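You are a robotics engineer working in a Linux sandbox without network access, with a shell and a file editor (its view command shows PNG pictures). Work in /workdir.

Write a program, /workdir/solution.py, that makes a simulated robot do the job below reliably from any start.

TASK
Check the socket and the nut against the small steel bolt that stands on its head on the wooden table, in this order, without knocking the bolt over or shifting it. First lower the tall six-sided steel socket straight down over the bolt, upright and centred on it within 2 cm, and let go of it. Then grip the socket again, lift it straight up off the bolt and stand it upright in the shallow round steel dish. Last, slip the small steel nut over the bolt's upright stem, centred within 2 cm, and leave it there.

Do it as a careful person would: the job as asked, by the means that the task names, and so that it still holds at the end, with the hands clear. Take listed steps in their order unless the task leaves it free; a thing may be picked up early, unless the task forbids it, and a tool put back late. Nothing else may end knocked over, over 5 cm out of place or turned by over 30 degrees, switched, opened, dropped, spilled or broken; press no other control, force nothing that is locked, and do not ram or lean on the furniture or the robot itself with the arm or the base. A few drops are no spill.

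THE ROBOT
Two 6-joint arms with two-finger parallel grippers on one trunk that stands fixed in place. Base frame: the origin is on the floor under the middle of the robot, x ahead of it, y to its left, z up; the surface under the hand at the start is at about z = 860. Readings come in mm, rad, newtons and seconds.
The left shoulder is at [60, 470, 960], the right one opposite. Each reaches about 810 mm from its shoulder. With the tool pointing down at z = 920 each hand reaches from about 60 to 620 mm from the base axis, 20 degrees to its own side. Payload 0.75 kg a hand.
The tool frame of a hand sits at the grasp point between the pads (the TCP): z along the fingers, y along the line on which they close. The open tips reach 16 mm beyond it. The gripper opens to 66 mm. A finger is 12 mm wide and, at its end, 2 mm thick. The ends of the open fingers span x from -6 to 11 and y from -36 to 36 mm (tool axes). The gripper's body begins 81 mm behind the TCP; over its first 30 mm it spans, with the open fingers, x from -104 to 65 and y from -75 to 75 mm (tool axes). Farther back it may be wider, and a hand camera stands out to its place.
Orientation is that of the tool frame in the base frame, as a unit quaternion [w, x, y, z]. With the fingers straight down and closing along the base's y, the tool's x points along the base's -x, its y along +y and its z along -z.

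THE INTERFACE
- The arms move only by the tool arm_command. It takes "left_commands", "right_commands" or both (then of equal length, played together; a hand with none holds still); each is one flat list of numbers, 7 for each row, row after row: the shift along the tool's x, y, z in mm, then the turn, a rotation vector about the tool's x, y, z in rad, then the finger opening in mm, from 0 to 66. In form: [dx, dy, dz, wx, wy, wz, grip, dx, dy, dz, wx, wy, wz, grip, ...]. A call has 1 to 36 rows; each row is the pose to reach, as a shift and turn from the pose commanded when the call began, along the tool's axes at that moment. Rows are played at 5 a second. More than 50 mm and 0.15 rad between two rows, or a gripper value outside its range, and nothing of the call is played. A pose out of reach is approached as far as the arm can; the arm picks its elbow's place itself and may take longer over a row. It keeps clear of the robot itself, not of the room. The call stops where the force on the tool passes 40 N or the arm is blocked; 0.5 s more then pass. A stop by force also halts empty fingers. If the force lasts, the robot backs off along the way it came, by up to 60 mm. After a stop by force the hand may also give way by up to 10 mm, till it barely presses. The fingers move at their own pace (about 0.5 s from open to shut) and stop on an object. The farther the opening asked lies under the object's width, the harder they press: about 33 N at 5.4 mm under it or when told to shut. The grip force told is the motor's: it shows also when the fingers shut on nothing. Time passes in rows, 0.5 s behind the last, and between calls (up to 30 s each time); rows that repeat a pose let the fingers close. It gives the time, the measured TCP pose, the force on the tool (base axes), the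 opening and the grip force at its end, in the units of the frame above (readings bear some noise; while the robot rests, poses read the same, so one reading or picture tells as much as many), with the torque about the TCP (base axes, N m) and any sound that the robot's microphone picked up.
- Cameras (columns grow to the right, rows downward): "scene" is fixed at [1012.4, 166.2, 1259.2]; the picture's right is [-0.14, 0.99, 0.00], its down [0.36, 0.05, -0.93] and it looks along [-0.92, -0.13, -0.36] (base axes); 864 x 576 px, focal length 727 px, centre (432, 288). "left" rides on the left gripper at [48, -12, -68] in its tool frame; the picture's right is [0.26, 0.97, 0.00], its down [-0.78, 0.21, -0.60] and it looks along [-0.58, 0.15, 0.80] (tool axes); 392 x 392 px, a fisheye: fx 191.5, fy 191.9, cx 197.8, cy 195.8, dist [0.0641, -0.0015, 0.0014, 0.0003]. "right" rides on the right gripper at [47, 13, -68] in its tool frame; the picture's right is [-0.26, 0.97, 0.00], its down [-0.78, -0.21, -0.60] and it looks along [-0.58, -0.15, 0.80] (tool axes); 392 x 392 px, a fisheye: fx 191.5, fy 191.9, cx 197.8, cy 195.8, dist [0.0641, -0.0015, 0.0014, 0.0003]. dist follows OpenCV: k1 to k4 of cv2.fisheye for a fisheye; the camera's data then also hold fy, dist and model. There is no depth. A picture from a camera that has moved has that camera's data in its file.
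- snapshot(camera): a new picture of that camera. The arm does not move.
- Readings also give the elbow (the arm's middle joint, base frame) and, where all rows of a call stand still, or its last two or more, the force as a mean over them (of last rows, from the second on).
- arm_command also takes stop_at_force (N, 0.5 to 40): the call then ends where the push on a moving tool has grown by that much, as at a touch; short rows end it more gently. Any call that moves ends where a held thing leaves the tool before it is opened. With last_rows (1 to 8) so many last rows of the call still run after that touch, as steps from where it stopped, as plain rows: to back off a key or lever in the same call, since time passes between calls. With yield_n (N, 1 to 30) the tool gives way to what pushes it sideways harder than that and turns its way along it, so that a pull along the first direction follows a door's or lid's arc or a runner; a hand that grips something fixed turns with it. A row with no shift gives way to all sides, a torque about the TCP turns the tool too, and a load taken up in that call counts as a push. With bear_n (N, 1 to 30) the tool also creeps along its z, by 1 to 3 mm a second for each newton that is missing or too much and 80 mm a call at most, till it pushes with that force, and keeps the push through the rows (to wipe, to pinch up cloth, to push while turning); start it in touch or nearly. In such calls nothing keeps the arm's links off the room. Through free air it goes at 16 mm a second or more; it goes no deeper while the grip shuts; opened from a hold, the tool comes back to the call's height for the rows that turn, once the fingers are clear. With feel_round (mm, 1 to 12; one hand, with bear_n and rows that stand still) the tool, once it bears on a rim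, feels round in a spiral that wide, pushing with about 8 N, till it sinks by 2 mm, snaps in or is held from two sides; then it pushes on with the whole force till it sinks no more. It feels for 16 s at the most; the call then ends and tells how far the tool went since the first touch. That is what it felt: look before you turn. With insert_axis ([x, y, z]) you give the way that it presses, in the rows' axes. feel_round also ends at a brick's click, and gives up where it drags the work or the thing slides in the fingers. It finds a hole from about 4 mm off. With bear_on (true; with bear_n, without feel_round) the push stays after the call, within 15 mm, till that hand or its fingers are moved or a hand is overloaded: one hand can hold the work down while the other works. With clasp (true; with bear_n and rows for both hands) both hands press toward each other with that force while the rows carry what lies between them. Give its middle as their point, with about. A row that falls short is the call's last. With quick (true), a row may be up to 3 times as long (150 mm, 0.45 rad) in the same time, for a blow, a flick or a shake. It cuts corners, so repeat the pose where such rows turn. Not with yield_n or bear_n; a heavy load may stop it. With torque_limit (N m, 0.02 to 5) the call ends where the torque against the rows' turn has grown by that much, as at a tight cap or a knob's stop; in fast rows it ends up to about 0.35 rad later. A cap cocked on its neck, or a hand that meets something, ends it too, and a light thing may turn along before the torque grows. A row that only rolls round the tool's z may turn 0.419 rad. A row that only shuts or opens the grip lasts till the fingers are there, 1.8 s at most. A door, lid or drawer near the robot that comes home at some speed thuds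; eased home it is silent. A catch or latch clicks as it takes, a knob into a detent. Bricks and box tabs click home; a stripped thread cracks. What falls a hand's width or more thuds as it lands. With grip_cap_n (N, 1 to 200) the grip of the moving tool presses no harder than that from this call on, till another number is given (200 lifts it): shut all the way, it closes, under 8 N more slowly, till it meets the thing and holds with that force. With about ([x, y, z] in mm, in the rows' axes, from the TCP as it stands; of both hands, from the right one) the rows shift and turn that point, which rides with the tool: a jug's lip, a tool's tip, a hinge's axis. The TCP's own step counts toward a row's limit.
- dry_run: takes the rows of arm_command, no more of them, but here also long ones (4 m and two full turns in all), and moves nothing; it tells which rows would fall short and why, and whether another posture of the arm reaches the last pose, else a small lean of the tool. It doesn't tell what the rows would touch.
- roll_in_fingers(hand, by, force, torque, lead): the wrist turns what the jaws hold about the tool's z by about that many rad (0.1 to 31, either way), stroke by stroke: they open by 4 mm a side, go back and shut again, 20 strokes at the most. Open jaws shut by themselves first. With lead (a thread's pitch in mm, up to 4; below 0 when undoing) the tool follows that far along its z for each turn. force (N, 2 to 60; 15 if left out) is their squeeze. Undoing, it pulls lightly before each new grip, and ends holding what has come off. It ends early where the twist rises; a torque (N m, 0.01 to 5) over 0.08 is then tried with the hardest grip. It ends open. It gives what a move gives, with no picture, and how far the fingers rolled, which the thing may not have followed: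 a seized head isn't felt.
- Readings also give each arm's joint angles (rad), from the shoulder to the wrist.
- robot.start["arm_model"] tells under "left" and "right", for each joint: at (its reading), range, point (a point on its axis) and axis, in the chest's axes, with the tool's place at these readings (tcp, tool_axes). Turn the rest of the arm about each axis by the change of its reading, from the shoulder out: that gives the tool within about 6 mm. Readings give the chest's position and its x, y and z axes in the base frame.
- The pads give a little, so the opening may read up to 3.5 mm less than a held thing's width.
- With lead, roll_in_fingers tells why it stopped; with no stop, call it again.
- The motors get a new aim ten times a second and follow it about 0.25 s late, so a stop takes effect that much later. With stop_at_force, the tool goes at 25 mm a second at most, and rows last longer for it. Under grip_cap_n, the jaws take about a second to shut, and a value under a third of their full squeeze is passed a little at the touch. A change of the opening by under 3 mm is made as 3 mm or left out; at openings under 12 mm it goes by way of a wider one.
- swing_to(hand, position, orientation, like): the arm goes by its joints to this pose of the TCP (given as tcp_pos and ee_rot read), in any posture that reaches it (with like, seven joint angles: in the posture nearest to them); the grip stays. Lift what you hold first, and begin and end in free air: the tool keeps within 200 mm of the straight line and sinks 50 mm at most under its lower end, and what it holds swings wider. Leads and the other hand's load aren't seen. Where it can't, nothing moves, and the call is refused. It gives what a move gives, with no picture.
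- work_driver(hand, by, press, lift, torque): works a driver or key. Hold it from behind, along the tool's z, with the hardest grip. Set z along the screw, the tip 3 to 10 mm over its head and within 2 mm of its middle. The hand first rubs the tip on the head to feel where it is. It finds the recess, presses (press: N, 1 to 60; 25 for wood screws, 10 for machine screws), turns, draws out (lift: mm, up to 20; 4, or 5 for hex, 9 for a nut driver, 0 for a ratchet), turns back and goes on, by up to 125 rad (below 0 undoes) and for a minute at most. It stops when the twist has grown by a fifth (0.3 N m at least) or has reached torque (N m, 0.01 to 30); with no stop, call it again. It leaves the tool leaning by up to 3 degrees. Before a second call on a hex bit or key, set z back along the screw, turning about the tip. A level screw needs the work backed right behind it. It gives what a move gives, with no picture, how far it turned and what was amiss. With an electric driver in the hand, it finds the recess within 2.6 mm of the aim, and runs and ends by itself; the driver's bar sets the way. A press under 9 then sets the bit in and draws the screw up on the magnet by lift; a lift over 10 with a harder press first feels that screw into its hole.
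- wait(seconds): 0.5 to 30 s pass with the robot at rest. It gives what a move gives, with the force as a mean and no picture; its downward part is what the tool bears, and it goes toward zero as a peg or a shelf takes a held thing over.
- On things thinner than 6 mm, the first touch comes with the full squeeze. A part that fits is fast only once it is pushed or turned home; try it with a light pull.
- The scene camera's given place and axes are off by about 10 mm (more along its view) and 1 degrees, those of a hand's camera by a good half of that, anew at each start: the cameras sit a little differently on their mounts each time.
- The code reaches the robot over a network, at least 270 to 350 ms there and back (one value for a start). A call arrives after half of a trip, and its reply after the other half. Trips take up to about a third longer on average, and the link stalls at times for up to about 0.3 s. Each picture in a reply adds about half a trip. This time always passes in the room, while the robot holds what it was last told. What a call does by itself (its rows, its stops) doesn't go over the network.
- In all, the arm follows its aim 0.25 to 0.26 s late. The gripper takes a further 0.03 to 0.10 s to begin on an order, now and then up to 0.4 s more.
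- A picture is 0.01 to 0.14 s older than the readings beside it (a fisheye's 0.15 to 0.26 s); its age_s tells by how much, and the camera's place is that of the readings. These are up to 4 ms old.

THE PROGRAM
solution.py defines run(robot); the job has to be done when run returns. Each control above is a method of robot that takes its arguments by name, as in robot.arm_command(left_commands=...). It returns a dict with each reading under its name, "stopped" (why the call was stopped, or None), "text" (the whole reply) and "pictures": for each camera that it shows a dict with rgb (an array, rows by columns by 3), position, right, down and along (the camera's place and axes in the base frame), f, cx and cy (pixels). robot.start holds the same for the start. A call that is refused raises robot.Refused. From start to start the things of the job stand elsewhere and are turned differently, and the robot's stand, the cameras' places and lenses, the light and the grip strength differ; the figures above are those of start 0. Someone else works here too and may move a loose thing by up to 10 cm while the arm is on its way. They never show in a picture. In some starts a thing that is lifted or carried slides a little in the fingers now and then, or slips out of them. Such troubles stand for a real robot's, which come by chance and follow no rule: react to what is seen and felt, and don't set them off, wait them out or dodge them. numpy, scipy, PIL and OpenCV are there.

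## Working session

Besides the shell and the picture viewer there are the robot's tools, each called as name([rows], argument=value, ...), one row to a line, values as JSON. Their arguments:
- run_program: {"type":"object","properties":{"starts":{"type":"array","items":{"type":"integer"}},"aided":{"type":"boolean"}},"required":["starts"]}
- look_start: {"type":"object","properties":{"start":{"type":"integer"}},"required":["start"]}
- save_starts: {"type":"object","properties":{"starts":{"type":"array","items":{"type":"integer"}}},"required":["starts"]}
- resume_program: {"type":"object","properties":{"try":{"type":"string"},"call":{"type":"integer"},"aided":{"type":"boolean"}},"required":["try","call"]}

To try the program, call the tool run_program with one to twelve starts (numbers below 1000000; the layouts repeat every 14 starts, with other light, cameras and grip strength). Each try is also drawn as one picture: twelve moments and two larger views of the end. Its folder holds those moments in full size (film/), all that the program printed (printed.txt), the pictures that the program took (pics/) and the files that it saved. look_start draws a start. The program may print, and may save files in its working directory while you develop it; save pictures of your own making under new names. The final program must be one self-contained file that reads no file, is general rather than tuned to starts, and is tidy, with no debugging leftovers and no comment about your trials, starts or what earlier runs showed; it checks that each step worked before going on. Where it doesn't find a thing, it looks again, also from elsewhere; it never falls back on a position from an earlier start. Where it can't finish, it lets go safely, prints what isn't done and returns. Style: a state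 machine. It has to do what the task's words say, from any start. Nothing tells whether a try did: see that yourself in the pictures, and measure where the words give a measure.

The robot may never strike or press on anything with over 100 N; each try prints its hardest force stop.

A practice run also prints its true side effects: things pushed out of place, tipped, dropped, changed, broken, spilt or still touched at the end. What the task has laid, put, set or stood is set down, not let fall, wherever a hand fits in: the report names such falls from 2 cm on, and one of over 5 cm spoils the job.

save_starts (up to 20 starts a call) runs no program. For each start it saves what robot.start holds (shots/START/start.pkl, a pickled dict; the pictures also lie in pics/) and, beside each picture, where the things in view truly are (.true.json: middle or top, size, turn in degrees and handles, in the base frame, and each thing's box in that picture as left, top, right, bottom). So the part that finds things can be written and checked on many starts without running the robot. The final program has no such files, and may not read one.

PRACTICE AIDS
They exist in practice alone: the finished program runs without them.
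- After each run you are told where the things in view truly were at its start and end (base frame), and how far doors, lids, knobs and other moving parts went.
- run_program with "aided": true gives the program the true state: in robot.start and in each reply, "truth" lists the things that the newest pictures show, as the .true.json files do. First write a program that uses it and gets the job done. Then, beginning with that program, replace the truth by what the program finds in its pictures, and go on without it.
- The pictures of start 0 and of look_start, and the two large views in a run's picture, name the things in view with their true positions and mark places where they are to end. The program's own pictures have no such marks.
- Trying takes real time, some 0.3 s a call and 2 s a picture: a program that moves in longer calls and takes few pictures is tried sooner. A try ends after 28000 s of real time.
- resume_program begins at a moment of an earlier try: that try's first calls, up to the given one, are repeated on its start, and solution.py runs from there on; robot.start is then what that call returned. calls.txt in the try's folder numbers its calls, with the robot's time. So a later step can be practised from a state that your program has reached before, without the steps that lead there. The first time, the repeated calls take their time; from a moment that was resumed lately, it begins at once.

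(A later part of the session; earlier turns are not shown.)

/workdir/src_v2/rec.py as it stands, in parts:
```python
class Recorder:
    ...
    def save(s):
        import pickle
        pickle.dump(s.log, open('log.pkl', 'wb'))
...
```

View /workdir/pics/a.png

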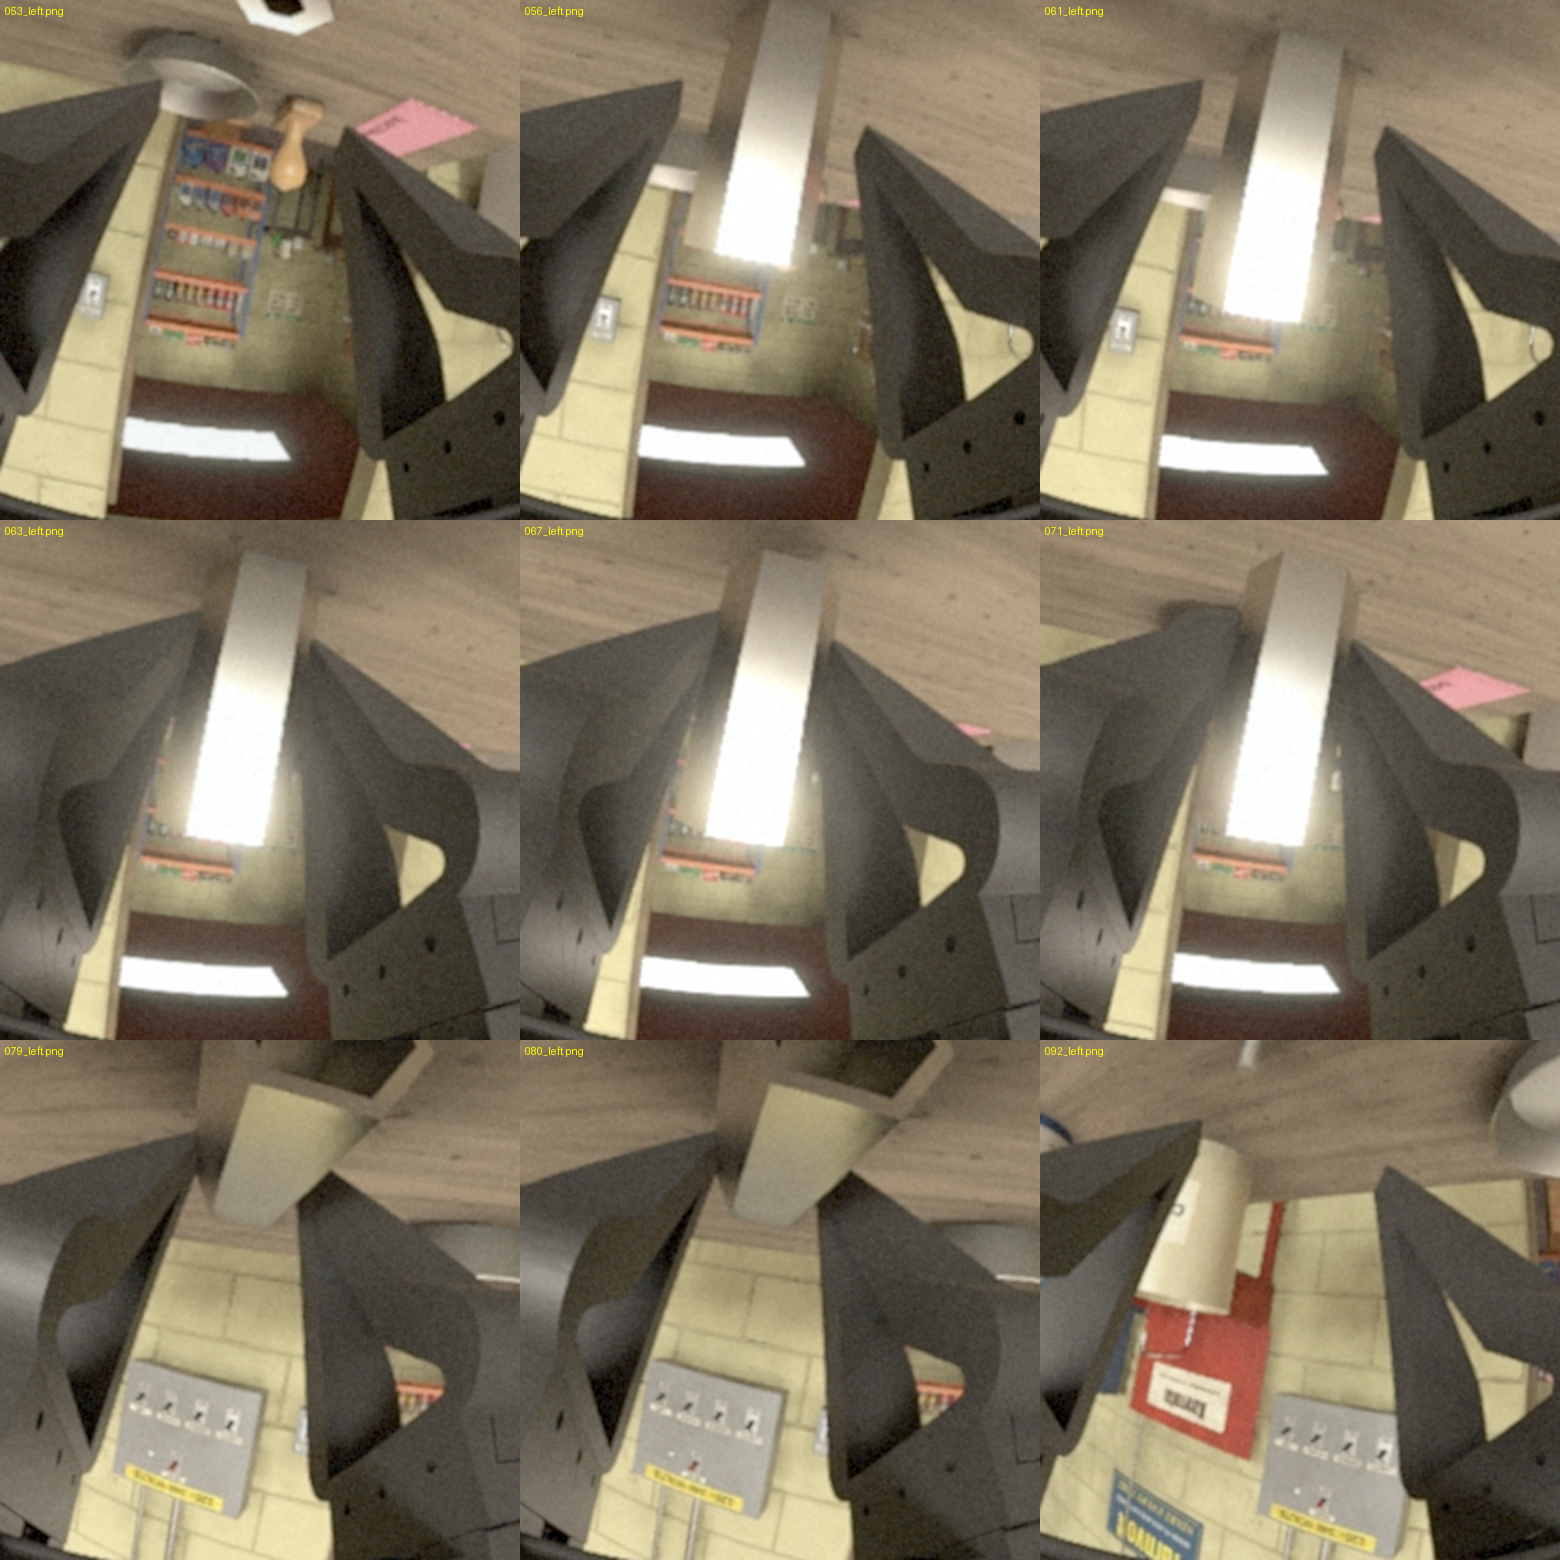

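```bash
cd /workdir && cat src/c_things.py
```

```text
# ---------------------------------------------------------------- the things of the job

PAD = np.array([4.3, 0.0, 11.0])          # the point between the pads that is put on a thing's axis
TOE = np.array([9.9, 0.0, 16.0])          # the lowest corner of a leaning fingertip


def ring(radius, z, count):
    angles = np.arange(count + 1) * 2 * np.pi / count
    return np.column_stack([radius * np.cos(angles), radius * np.sin(angles), np.full(count + 1, z)])


def hexagon(across_flats, z):
    return ring(across_flats / np.sqrt(3), z, 6)[:, [1, 0, 2]][::-1]


def circle(radius, z, count):
    return pieces(ring(radius / np.cos(np.pi / count) ** (2 / 3), z, count), 1, 0.0)


def facing(ends, eye):
    """How far the upright side under each piece is turned toward the eye."""
    middle = ends.mean(1)
    return (unit(middle * [1, 1, 0]) * unit(eye - middle)).sum(1)


def rim_score(views, plane, rim, sigma, dark=False):
    """How clearly a level rim (in pieces), or a dark patch within it, shows about each point of a level grid of 1 mm."""
    total, middles = np.zeros((2,) + plane.shape[:2], np.float32), rim.mean(1)
    for view in views:
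        where = view.project(plane + UP * middles[0, 2])
        seen = cv2.erode(sample(view.free, where, cv2.INTER_NEAREST), None).astype(np.float32)
        slope = np.gradient(blur(sample(view.grey, where, cv2.INTER_CUBIC), sigma))
        for middle, (x, y) in zip(middles, normals(rim[..., :2]).astype(np.float32)):
            out, along = x * slope[0] + y * slope[1], x * slope[1] - y * slope[0]
            edge = np.sqrt(abs(out)) * (np.sign(out) if dark else 1) - np.sqrt(abs(along))
            shift = np.float32([[1, 0, -middle[1]], [0, 1, -middle[0]]])
            total += [cv2.warpAffine(part, shift, seen.shape[::-1]) for part in (seen * edge, seen)]
    return total[0] / (total[1] + 1.5 * len(rim))


def glint_score(views, plane, heights):
    """How much more contrast than bare wood shows at these heights over each point of a level grid of 1 mm."""
    total, seen = 0.0, 0.0
    for view in views:
        grey = view.image.mean(2)
        grey = np.log(grey + np.median(grey[view.free > 0]))
        contrast = np.sqrt(blur(abs(grey - blur(grey, 2.5)), 0.8))
        contrast /= np.percentile(contrast[view.free > 0], 30)
        for z in heights:
            where = view.project(plane[::2, ::2] + UP * z)
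            free = sample(view.free, where, cv2.INTER_NEAREST)
            total, seen = total + free * (sample(contrast, where) - 1), seen + free
    return cv2.resize((total / (seen + len(heights))).astype(np.float32), plane.shape[1::-1])


def apart(score, radius):
    """The score less the highest one found `radius` away: high where a thing stands by itself."""
    return score - cv2.dilate(score, cv2.circle(np.zeros((2 * radius + 1,) * 2, np.uint8), (radius, radius), radius, 1))


class Shape:
    """A thing in its own frame: the origin is the middle of its foot and z points up.
    edges(eye) gives the pieces of its outline, which of them border on a dark hole and which are in sight.
    clue(views, plane) scores each point of a level grid of 1 mm: about 1 where the thing stands in plain sight."""

    turns = np.radians(np.arange(0.0, 60.0, 5.0))
    twists = [0.0]          # further turns from which its outline is fitted, where the best one is hard to tell
    slack = 1.0          # how loosely the edges in a picture may follow the outline
    faintness = 0.0          # allowance for an outline that hardly stands out from the wood

    def __init__(self, name, width, height):
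        self.name, self.width, self.height = name, width, height
        self.radius = width / np.sqrt(3)

    def body(self):
        return np.vstack([ring(self.radius + 1, z, 12) for z in (0.0, self.height)])


class Prism(Shape):
    """A six-sided piece of steel with a dark hole in its top and a dark bore in its foot."""

    def __init__(self, name, width, height, bore, grip_height, leeway):
        super().__init__(name, width, height)
        self.hole, self.bore, self.grip_height = 0.45 * width, bore, grip_height
        self.leeway = leeway          # how far it may slide in the fingers before it is taken anew

    def grasp(self, lean):
        """Its pose in the tool's axes when it is gripped across two flats at this lean."""
        R = pointing(0.0, lean)
        return Pose(np.r_[-(R @ PAD)[:2], self.grip_height - (R @ TOE)[2]], R).inverse()

    def clue(self, views, plane):
        return (rim_score(views, plane, circle(0.525 * self.width, self.height, 16), 0.95)
                + rim_score(views, plane, circle(0.525 * self.hole, self.height, 16), 0.8, dark=True)) / 0.3

    def edges(self, eye, turned=0.05):
        holes = [pieces(hexagon(self.hole, self.height)[::-1], 1, 0.15), pieces(hexagon(self.bore, 0.0), 1, 0.15)]
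        top, foot = pieces(hexagon(self.width, self.height), 2), pieces(hexagon(self.width, 0.0), 2)
        corners = np.stack([hexagon(self.width, z)[:6] for z in (0.0, self.height)], 1)
        upright = pieces(corners, int(self.height / 20) + 1, 0.2).reshape(-1, 2, 3)
        above, below = unit(eye - UP * self.height)[2] > 0.2, unit(eye)[2] < -0.2
        in_sight = np.r_[[above] * 6, [below] * 6, above | (facing(top, eye) > 0), below | (facing(foot, eye) > 0.25),
                         facing(upright, eye) > turned]
        ends = np.concatenate([*holes, top, foot, upright])
        return ends, np.arange(len(ends)) < 12, in_sight


class Fallen(Shape):
    """A prism on its side. Here the origin is under its middle, and x runs from its foot to its top."""

    turns = np.radians(np.arange(0.0, 360.0, 2.0))

    def __init__(self, prism):
        super().__init__("fallen " + prism.name, prism.width, prism.width)
        self.prism = prism
        self.inside = Pose([-prism.height / 2, 0.0, prism.width / 2], turn([0.0, np.pi / 2, 0.0]) @ turn(UP * np.pi / 6))

    def clue(self, views, plane):
        x, y, z = self.prism.height / 2, self.width / 2, self.width / 2 + self.radius / 2
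        ridge = pieces([[-x, 0, z + self.radius / 2], [x, 0, z + self.radius / 2]], 5, 0.0)
        border = pieces([[x, y, z], [-x, y, z], [-x, -y, z], [x, -y, z], [x, y, z]], 3, 0.0)
        score = np.max([sum(rim_score(views, plane, rim @ turn(UP * yaw).T, 1.3) for rim in (ridge, border, border))
                        for yaw in self.turns[:90:4]], 0)
        return apart(score, 50) / 0.28

    def edges(self, eye):
        ends, rising, in_sight = self.prism.edges(self.inside.inner(eye), -0.35)
        ends = self.inside.outer(ends)
        return ends, rising, in_sight & (ends[..., 2].max(1) > 1)


class Bolt(Shape):
    """Stands on its head. Its flat tip and the head's bevel make true edges; the shiny sides do not."""

    head, tip, faintness = 6.5, 7.8, 0.08
    twists = np.radians([0, 10, -10, 20, -20])

    def clue(self, views, plane):
        return apart(glint_score(views, plane, np.arange(4.0, self.height, 6.0)), 20) / 2.2

    def past_stem(self, ends, eye):
        """Which pieces the stem does not hide from the eye."""
        middle = ends.mean(1)
        ray = eye - middle
        nearest = -(middle * ray)[:, :2].sum(1) / (ray[:, :2] ** 2).sum(1)
        nearest = np.clip(nearest, 0, (self.height - middle[:, 2]) / ray[:, 2])
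        return np.linalg.norm((middle + ray * nearest[:, None])[:, :2], axis=1) > self.tip / 2 + 1

    def edges(self, eye):
        corners = np.stack([hexagon(self.width - 2.9, self.head), hexagon(self.width, self.head - 1.3)])
        head = np.concatenate([*pieces(corners, 2, 0.08), *pieces(corners[:, :6].swapaxes(0, 1), 1, 0.1)])
        turned = facing(head, eye) > np.repeat([-1.0, 0.1], [12, 18])
        ends = np.concatenate([circle(self.tip / 2, self.height, 10), head])
        return ends, np.zeros(len(ends), bool), np.r_[[True] * 10, self.past_stem(head, eye) & turned]


class Seated(Shape):
    """The nut on the bolt's head, partly hidden by the stem."""

    def edges(self, eye):
        ends, rising, in_sight = NUT.edges(eye)
        in_sight &= ~rising & BOLT.past_stem(ends + UP * BOLT.head, eye + UP * BOLT.head)
        ends = np.concatenate([ends, circle(BOLT.tip / 2, BOLT.height - BOLT.head, 6)])
        return ends, np.zeros(len(ends), bool), np.r_[in_sight, [True] * 6]


class Dish(Shape):
    turns, slack, floor = [0.0], 2.2, 4.0

    def __init__(self, name, width, height):
        super().__init__(name, width, height)
        self.radius = width / 2

    def clue(self, views, plane):
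        return rim_score(views, plane, circle(self.radius, self.height, 32), 1.6) / 0.12

    def edges(self, eye):
        return circle(self.radius, self.height, 36), np.zeros(36, bool), np.ones(36, bool)


SOCKET = Prism("socket", 27.0, 64.0, 21.0, 12.0, 18.0)
NUT = Prism("nut", 19.0, 9.5, 8.5, 1.8, 0.6)
BOLT = Bolt("bolt", 16.0, 31.6)
DISH = Dish("dish", 109.0, 26.0)
SEATED = Seated("nut on the bolt", NUT.width, NUT.height)
FALLEN = Fallen(SOCKET)


def likely_places(shape, views, middle, reach):
    """Scores and places, best first, where the shape may stand within `reach` of the middle."""
    steps = np.arange(-reach - shape.radius, reach + shape.radius)
    plane = (np.r_[middle[:2], TABLE_Z] + lattice(steps, steps, [0.0])).reshape(len(steps), -1, 3)
    score = shape.clue(views, plane)
    peaks = np.argwhere(score == cv2.dilate(score, np.ones((21, 21), np.uint8)))
    best = tuple(peaks[np.argsort(-score[tuple(peaks.T)])[:8]].T)
    return list(zip(score[best], plane[best]))


def outline_in(view, shape, pose):
    ends, rising, in_sight = shape.edges(pose.inner(view.pose.p))
    ends = view.project(pose.outer(ends))
    return view.image, ends, rising, in_sight & view.shows(ends).all(1)


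def best_place(shape, views, near, radius, step):
    """The place and turn, on a grid about `near`, at which the shape's outline meets the most edges."""
    shifts = lattice(*[np.arange(-radius, radius + 0.01, step)] * 2, [0.0])
    turns = shape.turns[::3] if step > 0.5 else shape.turns
    score = np.zeros((len(turns), len(shifts)))
    for view in views:
        for row, yaw in enumerate(turns):
            pose = standing(near, yaw)
            ends, rising, in_sight = shape.edges(pose.inner(view.pose.p))
            ends = pose.outer(ends[in_sight])
            middle = view.project(ends.mean(1) + shifts[:, None])
            half = np.diff(view.project(ends), axis=1) / 2 * [[-1], [1]]
            strength = edge_score(view.image, middle[:, :, None] + half, rising[in_sight])
            seen = sample(view.free, middle, cv2.INTER_NEAREST)
            score[row] += (np.where(seen, np.sqrt(np.clip(strength, 0, 16)), 1.0) - 1.0).sum(1)
    row, column = np.unravel_index(score.argmax(), score.shape)
    return near + shifts[column], turns[row]


def measure(shape, views, near, radius):
    """The pose of the shape standing within `radius` of `near`, and the share of its outline that is seen."""
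    if radius > 2:
        near, _ = best_place(shape, views, near, radius, max(0.75, shape.width / 50))
    near, yaw = best_place(shape, views, near, 1.5, 0.25)

    def outline(x):
        return [outline_in(view, shape, standing([x[0], x[1], near[2]], x[2])) for view in views]
    fits = [fit_outline(outline, [near[0], near[1], yaw + twist], [1.0, 1.0, 0.15], (1.5, 1.5, 1.0, 1.0), shape.slack)
            for twist in shape.twists]
    x = max(fits, key=lambda fit: fit[1])[0]
    return standing([x[0], x[1], near[2]], x[2]), fits[0][1]


class Hold:
    """A thing between the fingers, seen in one view. Poses are in the tool's axes; x is a change of the pose `held`."""

    def __init__(self, shape, view, tool, held):
        self.shape, self.view, self.tool, self.held = shape, view, tool, held
        self.pivot = Pose(held.inner(PAD) * UP, np.eye(3))

    def pose(self, x):
        return self.held * (self.pivot + x) * self.pivot.inverse()

    def outline(self, x, shifts=np.zeros(3)):
        pose = self.pose(x)
        ends, _, in_sight = self.shape.edges((self.tool * pose).inner(self.view.pose.p))
        ends = pose.outer(ends) + shifts @ self.held.R.T
        between_pads = abs(ends[..., 1]).max(-1) < self.view.gap / 2 - 0.3
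        ends = self.view.project(self.tool.outer(ends))
        return [(self.view.image, ends, False, in_sight & (between_pads | self.view.shows(ends).all(-1)))]

    def fit(self, guess, spread):
        return fit_outline(self.outline, guess, spread, (2.0, 1.5, 1.0))

    def resting(self):
        """Its pose just after the grip, which can only have shifted it over the table."""
        return self.pose(self.fit(np.zeros(6), [0.5, 0.5, 0.02, 0.002, 0.003, 0.03])[0])

    def best_near(self, x, depth):
        """The score and the change, near x and up to `depth` higher, that suit the picture best."""
        shifts = lattice(np.linspace(-0.1, 0.1, 13) * self.shape.height, [0.0], np.linspace(0, depth, 8))
        image, ends, _, in_sight = self.outline(x, shifts[:, None, None])[0]
        score = (in_sight * (np.sqrt(np.clip(edge_score(image, ends, False), 0, 16)) - 1.5)).sum(1)
        return score.max(), x + np.r_[shifts[score.argmax()], 0, 0, 0]

    def slides(self):
        """For each stretch of the way down between the pads, the likeliest slide and swing."""
        size = self.shape.height
        for drop in np.arange(-0.9, 0.05, 0.1) * size:
            found = [self.best_near(np.array([0, 0, drop, 0, swing, 0]), 0.09 * size)
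                     for swing in np.arange(-0.3, 0.31, 0.05)]
            yield max(found, key=first)[1]

    def landed(self, floor):
        """The change by which it would have come to stand on the floor."""
        pose = self.tool * self.held
        drop = floor - pose.p[2] + self.pivot.p[2] * (1 - pose.R[2, 2])
        return self.best_near(np.array([0, 0, drop - 1, 0, -np.arcsin(pose.R[2, 0]), 0]), 2.0)[1]

    def lifted(self, floor):
        """Its pose now, the same `held` if it has not moved, and the share of its outline that is seen there."""
        x, met = self.fit(np.zeros(6), [0.05, 0.2, 0.5, 0.003, 0.02, 0.01])
        note("held", self.shape.name, x, met)
        if met < 0.72:
            fits = [(met + 0.12, x, met)]
            for bonus, guess in [(0.15, self.landed(floor))] + [(0.0, guess) for guess in self.slides()]:
                x, met = self.fit(guess, [1.0, 0.5, 1.0, 0.02, 0.05, 0.03])
                if -0.9 * self.shape.height < x[2] and (self.tool * self.pose(x)).p[2] > floor - 3:
                    fits.append((met + bonus - abs(x[4]) / 2, x, met))
                    note("held", self.shape.name, x, met, bonus)
            _, x, met = max(fits, key=first)
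        return self.pose(x) if abs(x[[0, 2]]).max() > 0.8 or abs(x[4]) > 0.04 else self.held, met
```

```bash
cd /workdir && python - <<'E'
from PIL import Image, ImageDraw
fs=['07_105s','08_119s','09_133s']
W=Image.new('RGB',(1560,1040))
for i,f in enumerate(fs):
    im=Image.open(f'runs/043_start160/film/{f}.png').convert('RGB'); print(im.size)
    w,h=im.size
    im=im.crop((int(w*.35),int(h*.35),int(w*.35)+int(h*.55),int(h*.9))).resize((520,520),Image.LANCZOS)
    W.paste(im,(i*520,0))
for i,f in enumerate(['071','079','080']):
    im=Image.open(f'runs/043_start160/pics/{f}_left.png').convert('RGB').resize((520,520),Image.LANCZOS)
    W.paste(im,(i*520,520))
W.save('pics/a.png')
E
for n in 063 067 071 079 080 092; do cut -c1-150 runs/043_start160/pics/${n}_left.json; echo; done
```

```text
(640, 400)
(640, 400)
(640, 400)
{"position": [366.7, 146.7, 908.8], "right": [-0.2393, 0.9596, -0.1483], "down": [0.1312, 0.1833, 0.9743], "along": [0.962, 0.2138, -0.1698], "f": 191

{"position": [365.5, 146.9, 921.4], "right": [-0.2407, 0.9595, -0.1465], "down": [0.1353, 0.1826, 0.9738], "along": [0.9612, 0.2146, -0.1737], "f": 19

{"position": [368.8, 144.2, 956.8], "right": [-0.2157, 0.9654, -0.1462], "down": [0.1378, 0.1783, 0.9743], "along": [0.9667, 0.19, -0.1716], "f": 191.

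{"position": [426.9, 86.3, 908.7], "right": [0.2783, 0.9516, -0.1307], "down": [0.2547, 0.058, 0.9652], "along": [0.9261, -0.3019, -0.2262], "f": 191.

{"position": [426.8, 86.4, 908.7], "right": [0.2785, 0.9515, -0.1306], "down": [0.2547, 0.0579, 0.9652], "along": [0.926, -0.3021, -0.2263], "f": 191.

{"position": [467.0, 96.7, 996.4], "right": [0.5216, 0.8477, -0.0969], "down": [0.3436, -0.1048, 0.9332], "along": [0.781, -0.52, -0.346], "f": 191.5,
```

View /workdir/pics/a.png

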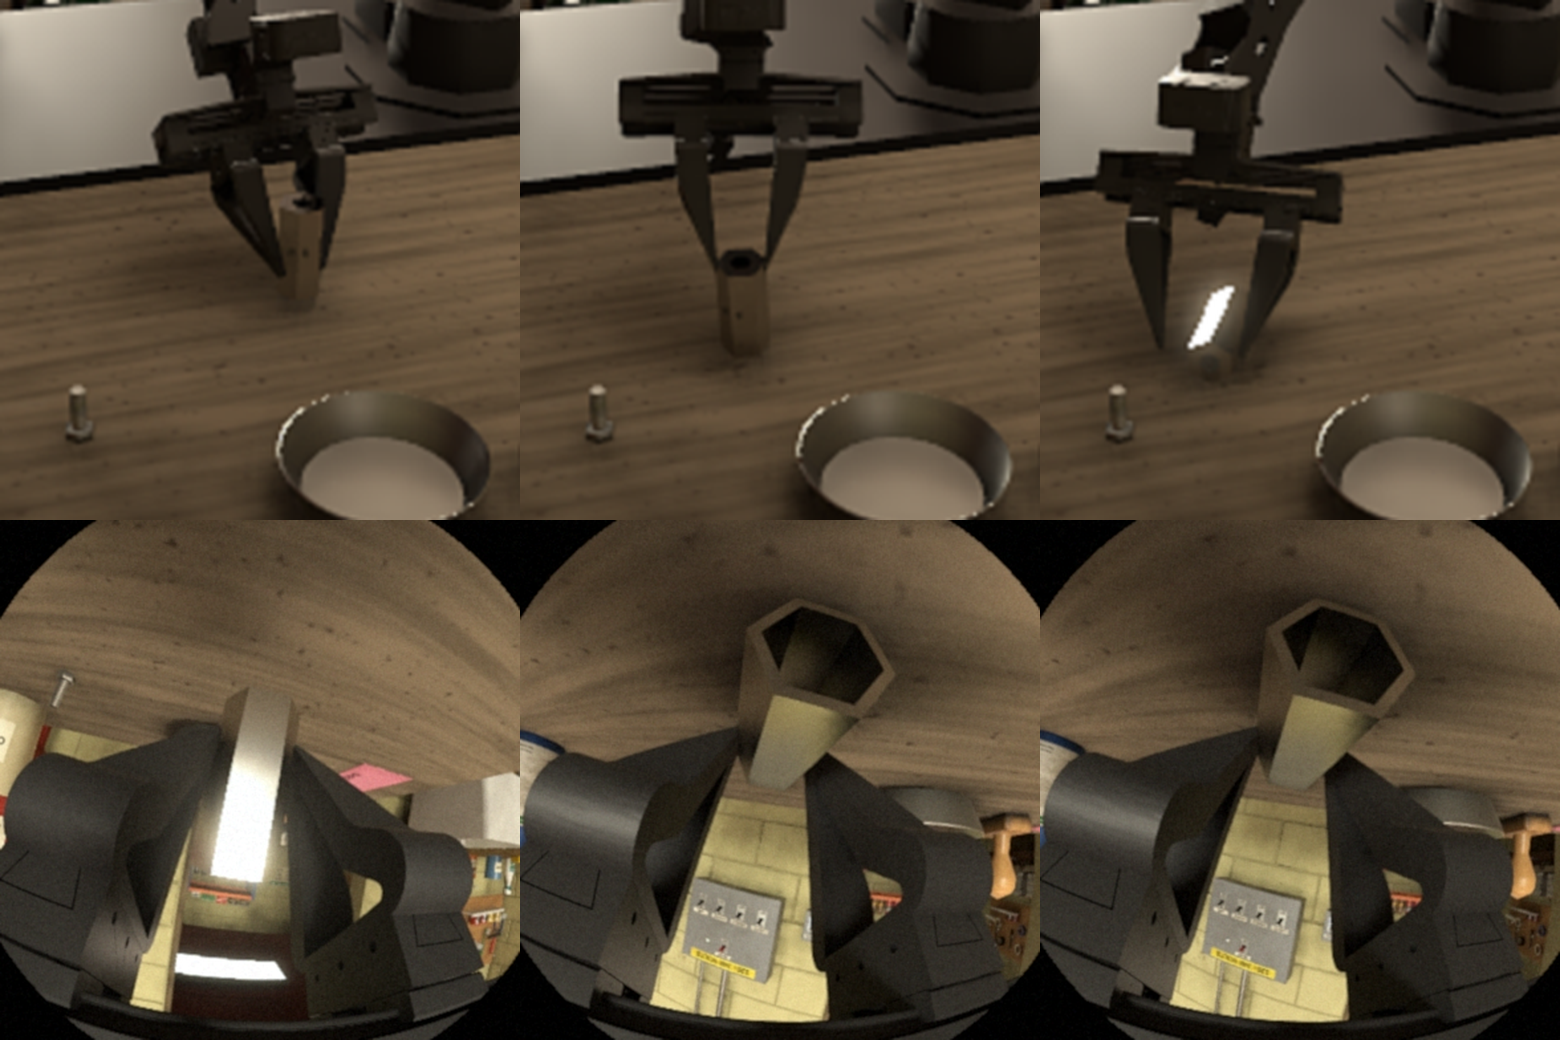

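```bash
cd /workdir && cat src/d_arm.py; cat src/rec.py src/z_dev.py
```

```text
# ---------------------------------------------------------------- moving one arm

class Trouble(Exception):
    """A step did not work."""


class Slipped(Trouble):
    """The held thing has left the fingers."""


class Lost(Trouble):
    """A thing is not seen where it should be."""

    def __init__(self, shape):
        super().__init__(f"the {shape.name} is not seen where it was expected")


class OutOfReach(Trouble):
    """This arm cannot do it."""


class Arm:
    """Moves one hand to true poses over the table.

    Friction makes each joint rest up to `play` short of its aim, about a mean `lag`.
    Both are tracked from the readings and put onto the aims beforehand."""

    PLAY = np.array([2.3, 19.0, 7.0, 1.5, 1.8, 2.3]) / 1000
    LAG = np.array([0.0, -11.0, 2.0, 0.0, -3.0, 0.0]) / 1000
    NOISE = np.array([2.5, 4.0, 5.0, 3.0, 4.0, 3.0]) / 1000          # of the motors' aims, anew at each move

    def __init__(self, robot, hand):
        self.robot, self.hand = robot, hand
        self.kin = Kinematics(robot.start, hand)
        self.survey = Survey(self.kin, robot.start["pictures"][hand])
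        self.read(robot.start)
        self.aim, self.grip = self.q.copy(), 66.0
        self.friction = np.column_stack([self.LAG, self.PLAY])
        self.doubt = np.array([np.diag([0.003, play / 4]) ** 2 for play in self.PLAY])

    def read(self, reply):
        w, x, y, z = reply[self.hand + "_ee_rot"]
        tool = Pose(reply[self.hand + "_tcp_pos"], Rotation.from_quat([x, y, z, w]).as_matrix())
        self.q = self.kin.fuse(self.kin.base * tool, np.array(reply[self.hand + "_joint angles"])[JOINTS], 0.0008)
        self.gap = reply[self.hand + "_finger_gap"]

    def tool(self):
        return self.survey.tool(self.q)

    def angles_for(self, goal, near=None):
        return self.kin.solve(goal, self.q if near is None else near, self.survey.tool)

    def play(self, rows, aim):
        """Plays rows that end with the motors' aims at `aim`."""
        try:
            reply = self.robot.arm_command(**{self.hand + "_commands": [float(v) for v in rows]})
        except self.robot.Refused as refusal:
            raise OutOfReach(f"a move of the {self.hand} arm was refused: {refusal}")
        self.read(reply)
        self.aim = self.q.copy() if reply["stopped"] else aim
        if reply["stopped"]:
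            kind = Slipped if "left the tool" in reply["stopped"] else Trouble
            raise kind(f"the {self.hand} arm {reply['stopped']}")

    def send(self, aims):
        """Takes the motors' aims through these joint angles, in rows and calls no longer than the robot allows."""
        fine = []
        for last, aim in zip([self.aim] + aims, aims):
            way = self.kin.pose(aim) - self.kin.pose(last)
            count = int(max(np.linalg.norm(way[:3]) / 45, np.linalg.norm(way[3:]) / 0.13)) + 1
            fine += list(np.linspace(last, aim, count + 1)[1:])
        for row in range(0, len(fine), 36):
            part, start = fine[row:row + 36], self.kin.pose(self.aim).inverse()
            steps = [start * self.kin.pose(aim) for aim in part]
            self.play([v for step in steps for v in (*step.p, *turn_vector(step.R), self.grip)], part[-1])

    def follow(self, path, rest=True, free=True):
        """Takes the joints along the path. In free air it learns their friction from where they end."""
        lag, play = self.friction.T
        before, aims = self.q, []
        for last, q in zip([before] + path, path):
            side = np.clip((q - last) / (0.08 * play), -1, 1)
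            aims.append(q + lag + side * play)
        push = aims[-1]
        self.send(aims + [push] * 2 + [path[-1] + lag] * rest)
        moved = self.q - before
        self.doubt[:, 0, 0] += 0.0004 ** 2 + (0.005 * np.linalg.norm(moved)) ** 2
        for j in np.flatnonzero(free & (abs(side) == 1)):
            row = np.array([1.0, side[j]])
            surprise = push[j] - self.q[j] - row @ self.friction[j]
            if surprise * side[j] > 0 or abs(moved[j]) > 0.15 * play[j]:
                gain = self.doubt[j] @ row / (row @ self.doubt[j] @ row + self.NOISE[j] ** 2)
                self.friction[j] += gain * surprise
                self.doubt[j] -= np.outer(gain, row @ self.doubt[j])
        self.friction[:, 1] = np.clip(self.friction[:, 1], self.PLAY / 3, self.PLAY * 2)

    def travel(self, goal, pace=30.0):
        """Goes to the goal in a straight line, `pace` mm a row, easing in and out."""
        start = self.tool()
        way = goal - start
        count = int(1.5 * max(np.linalg.norm(way[:3]) / pace, np.linalg.norm(way[3:]) / 0.1)) + 1
        path, q = [], self.q
        for share in np.arange(1, count + 1) / count:
            q = self.angles_for(start + way * share * share * (3 - 2 * share), q)
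            if q is None:
                raise OutOfReach(f"the {self.hand} hand cannot reach {goal.p.round()}")
            path.append(q)
        for row in range(0, count, 32):
            self.follow(path[row:row + 32])

    def nudge(self, step, free=True):
        """Turns some joints a little, while friction holds the others."""
        self.follow([self.q + step * min(1.0, 0.03 / (abs(step).max() + 1e-9))], False, free)

    def set_fingers(self, *openings):
        """Takes the fingers through these openings with the arm at rest."""
        self.grip = openings[-1]
        self.play([v for opening in openings for v in (0, 0, 0, 0, 0, 0, opening)], self.aim)

    def snapshot(self):
        return self.robot.snapshot(camera=self.hand)["pictures"][self.hand]


class Recorder:
    def __init__(s, robot):
        s.r, s.start, s.Refused, s.tag = robot, robot.start, robot.Refused, None
        s.log = [dict(name='start', args={}, rep=robot.start, tag=None)]
        s.known = {}; s.see(robot.start)
    def see(s, rep):
        for t in rep.get('truth', []): s.known[t['name']] = t
    def __getattr__(s, name):
        def call(**kw):
            rep = getattr(s.r, name)(**kw); s.log.append(dict(name=name, args=kw, rep=rep, tag=s.tag)); s.see(rep); return rep
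        return call
    def save(s):
        import pickle
        pickle.dump(s.log, open('log.pkl', 'wb'))
np.set_printoptions(precision=2, suppress=True, linewidth=200)
def note(*a):
    def f(v):
        try: return np.round(np.array(v)*([1,1,1,1000,1000,1000] if np.shape(v)==(6,) else 1),2) if isinstance(v,(np.ndarray,float,tuple)) else v
        except Exception: return v
    print(*map(f,a),file=NOTES,flush=True)
NOTES=open('notes.txt','w')
NAMES={SOCKET:'deep plug socket',NUT:'nut',BOLT:'bolt',DISH:'parts dish'}
def note_state(job,state):
    r=job.hands[0].robot; r.tag=state.__name__
    note('==',state.__name__,len(r.log),job.hand and job.hand.hand,[(k[:4],[int(c) for c in t['centre']],t['tilt']) for k,t in r.known.items() if k in NAMES.values()])


def run(robot):
    robot = Recorder(robot)
    try: Job(robot).run()
    finally: robot.save()
```

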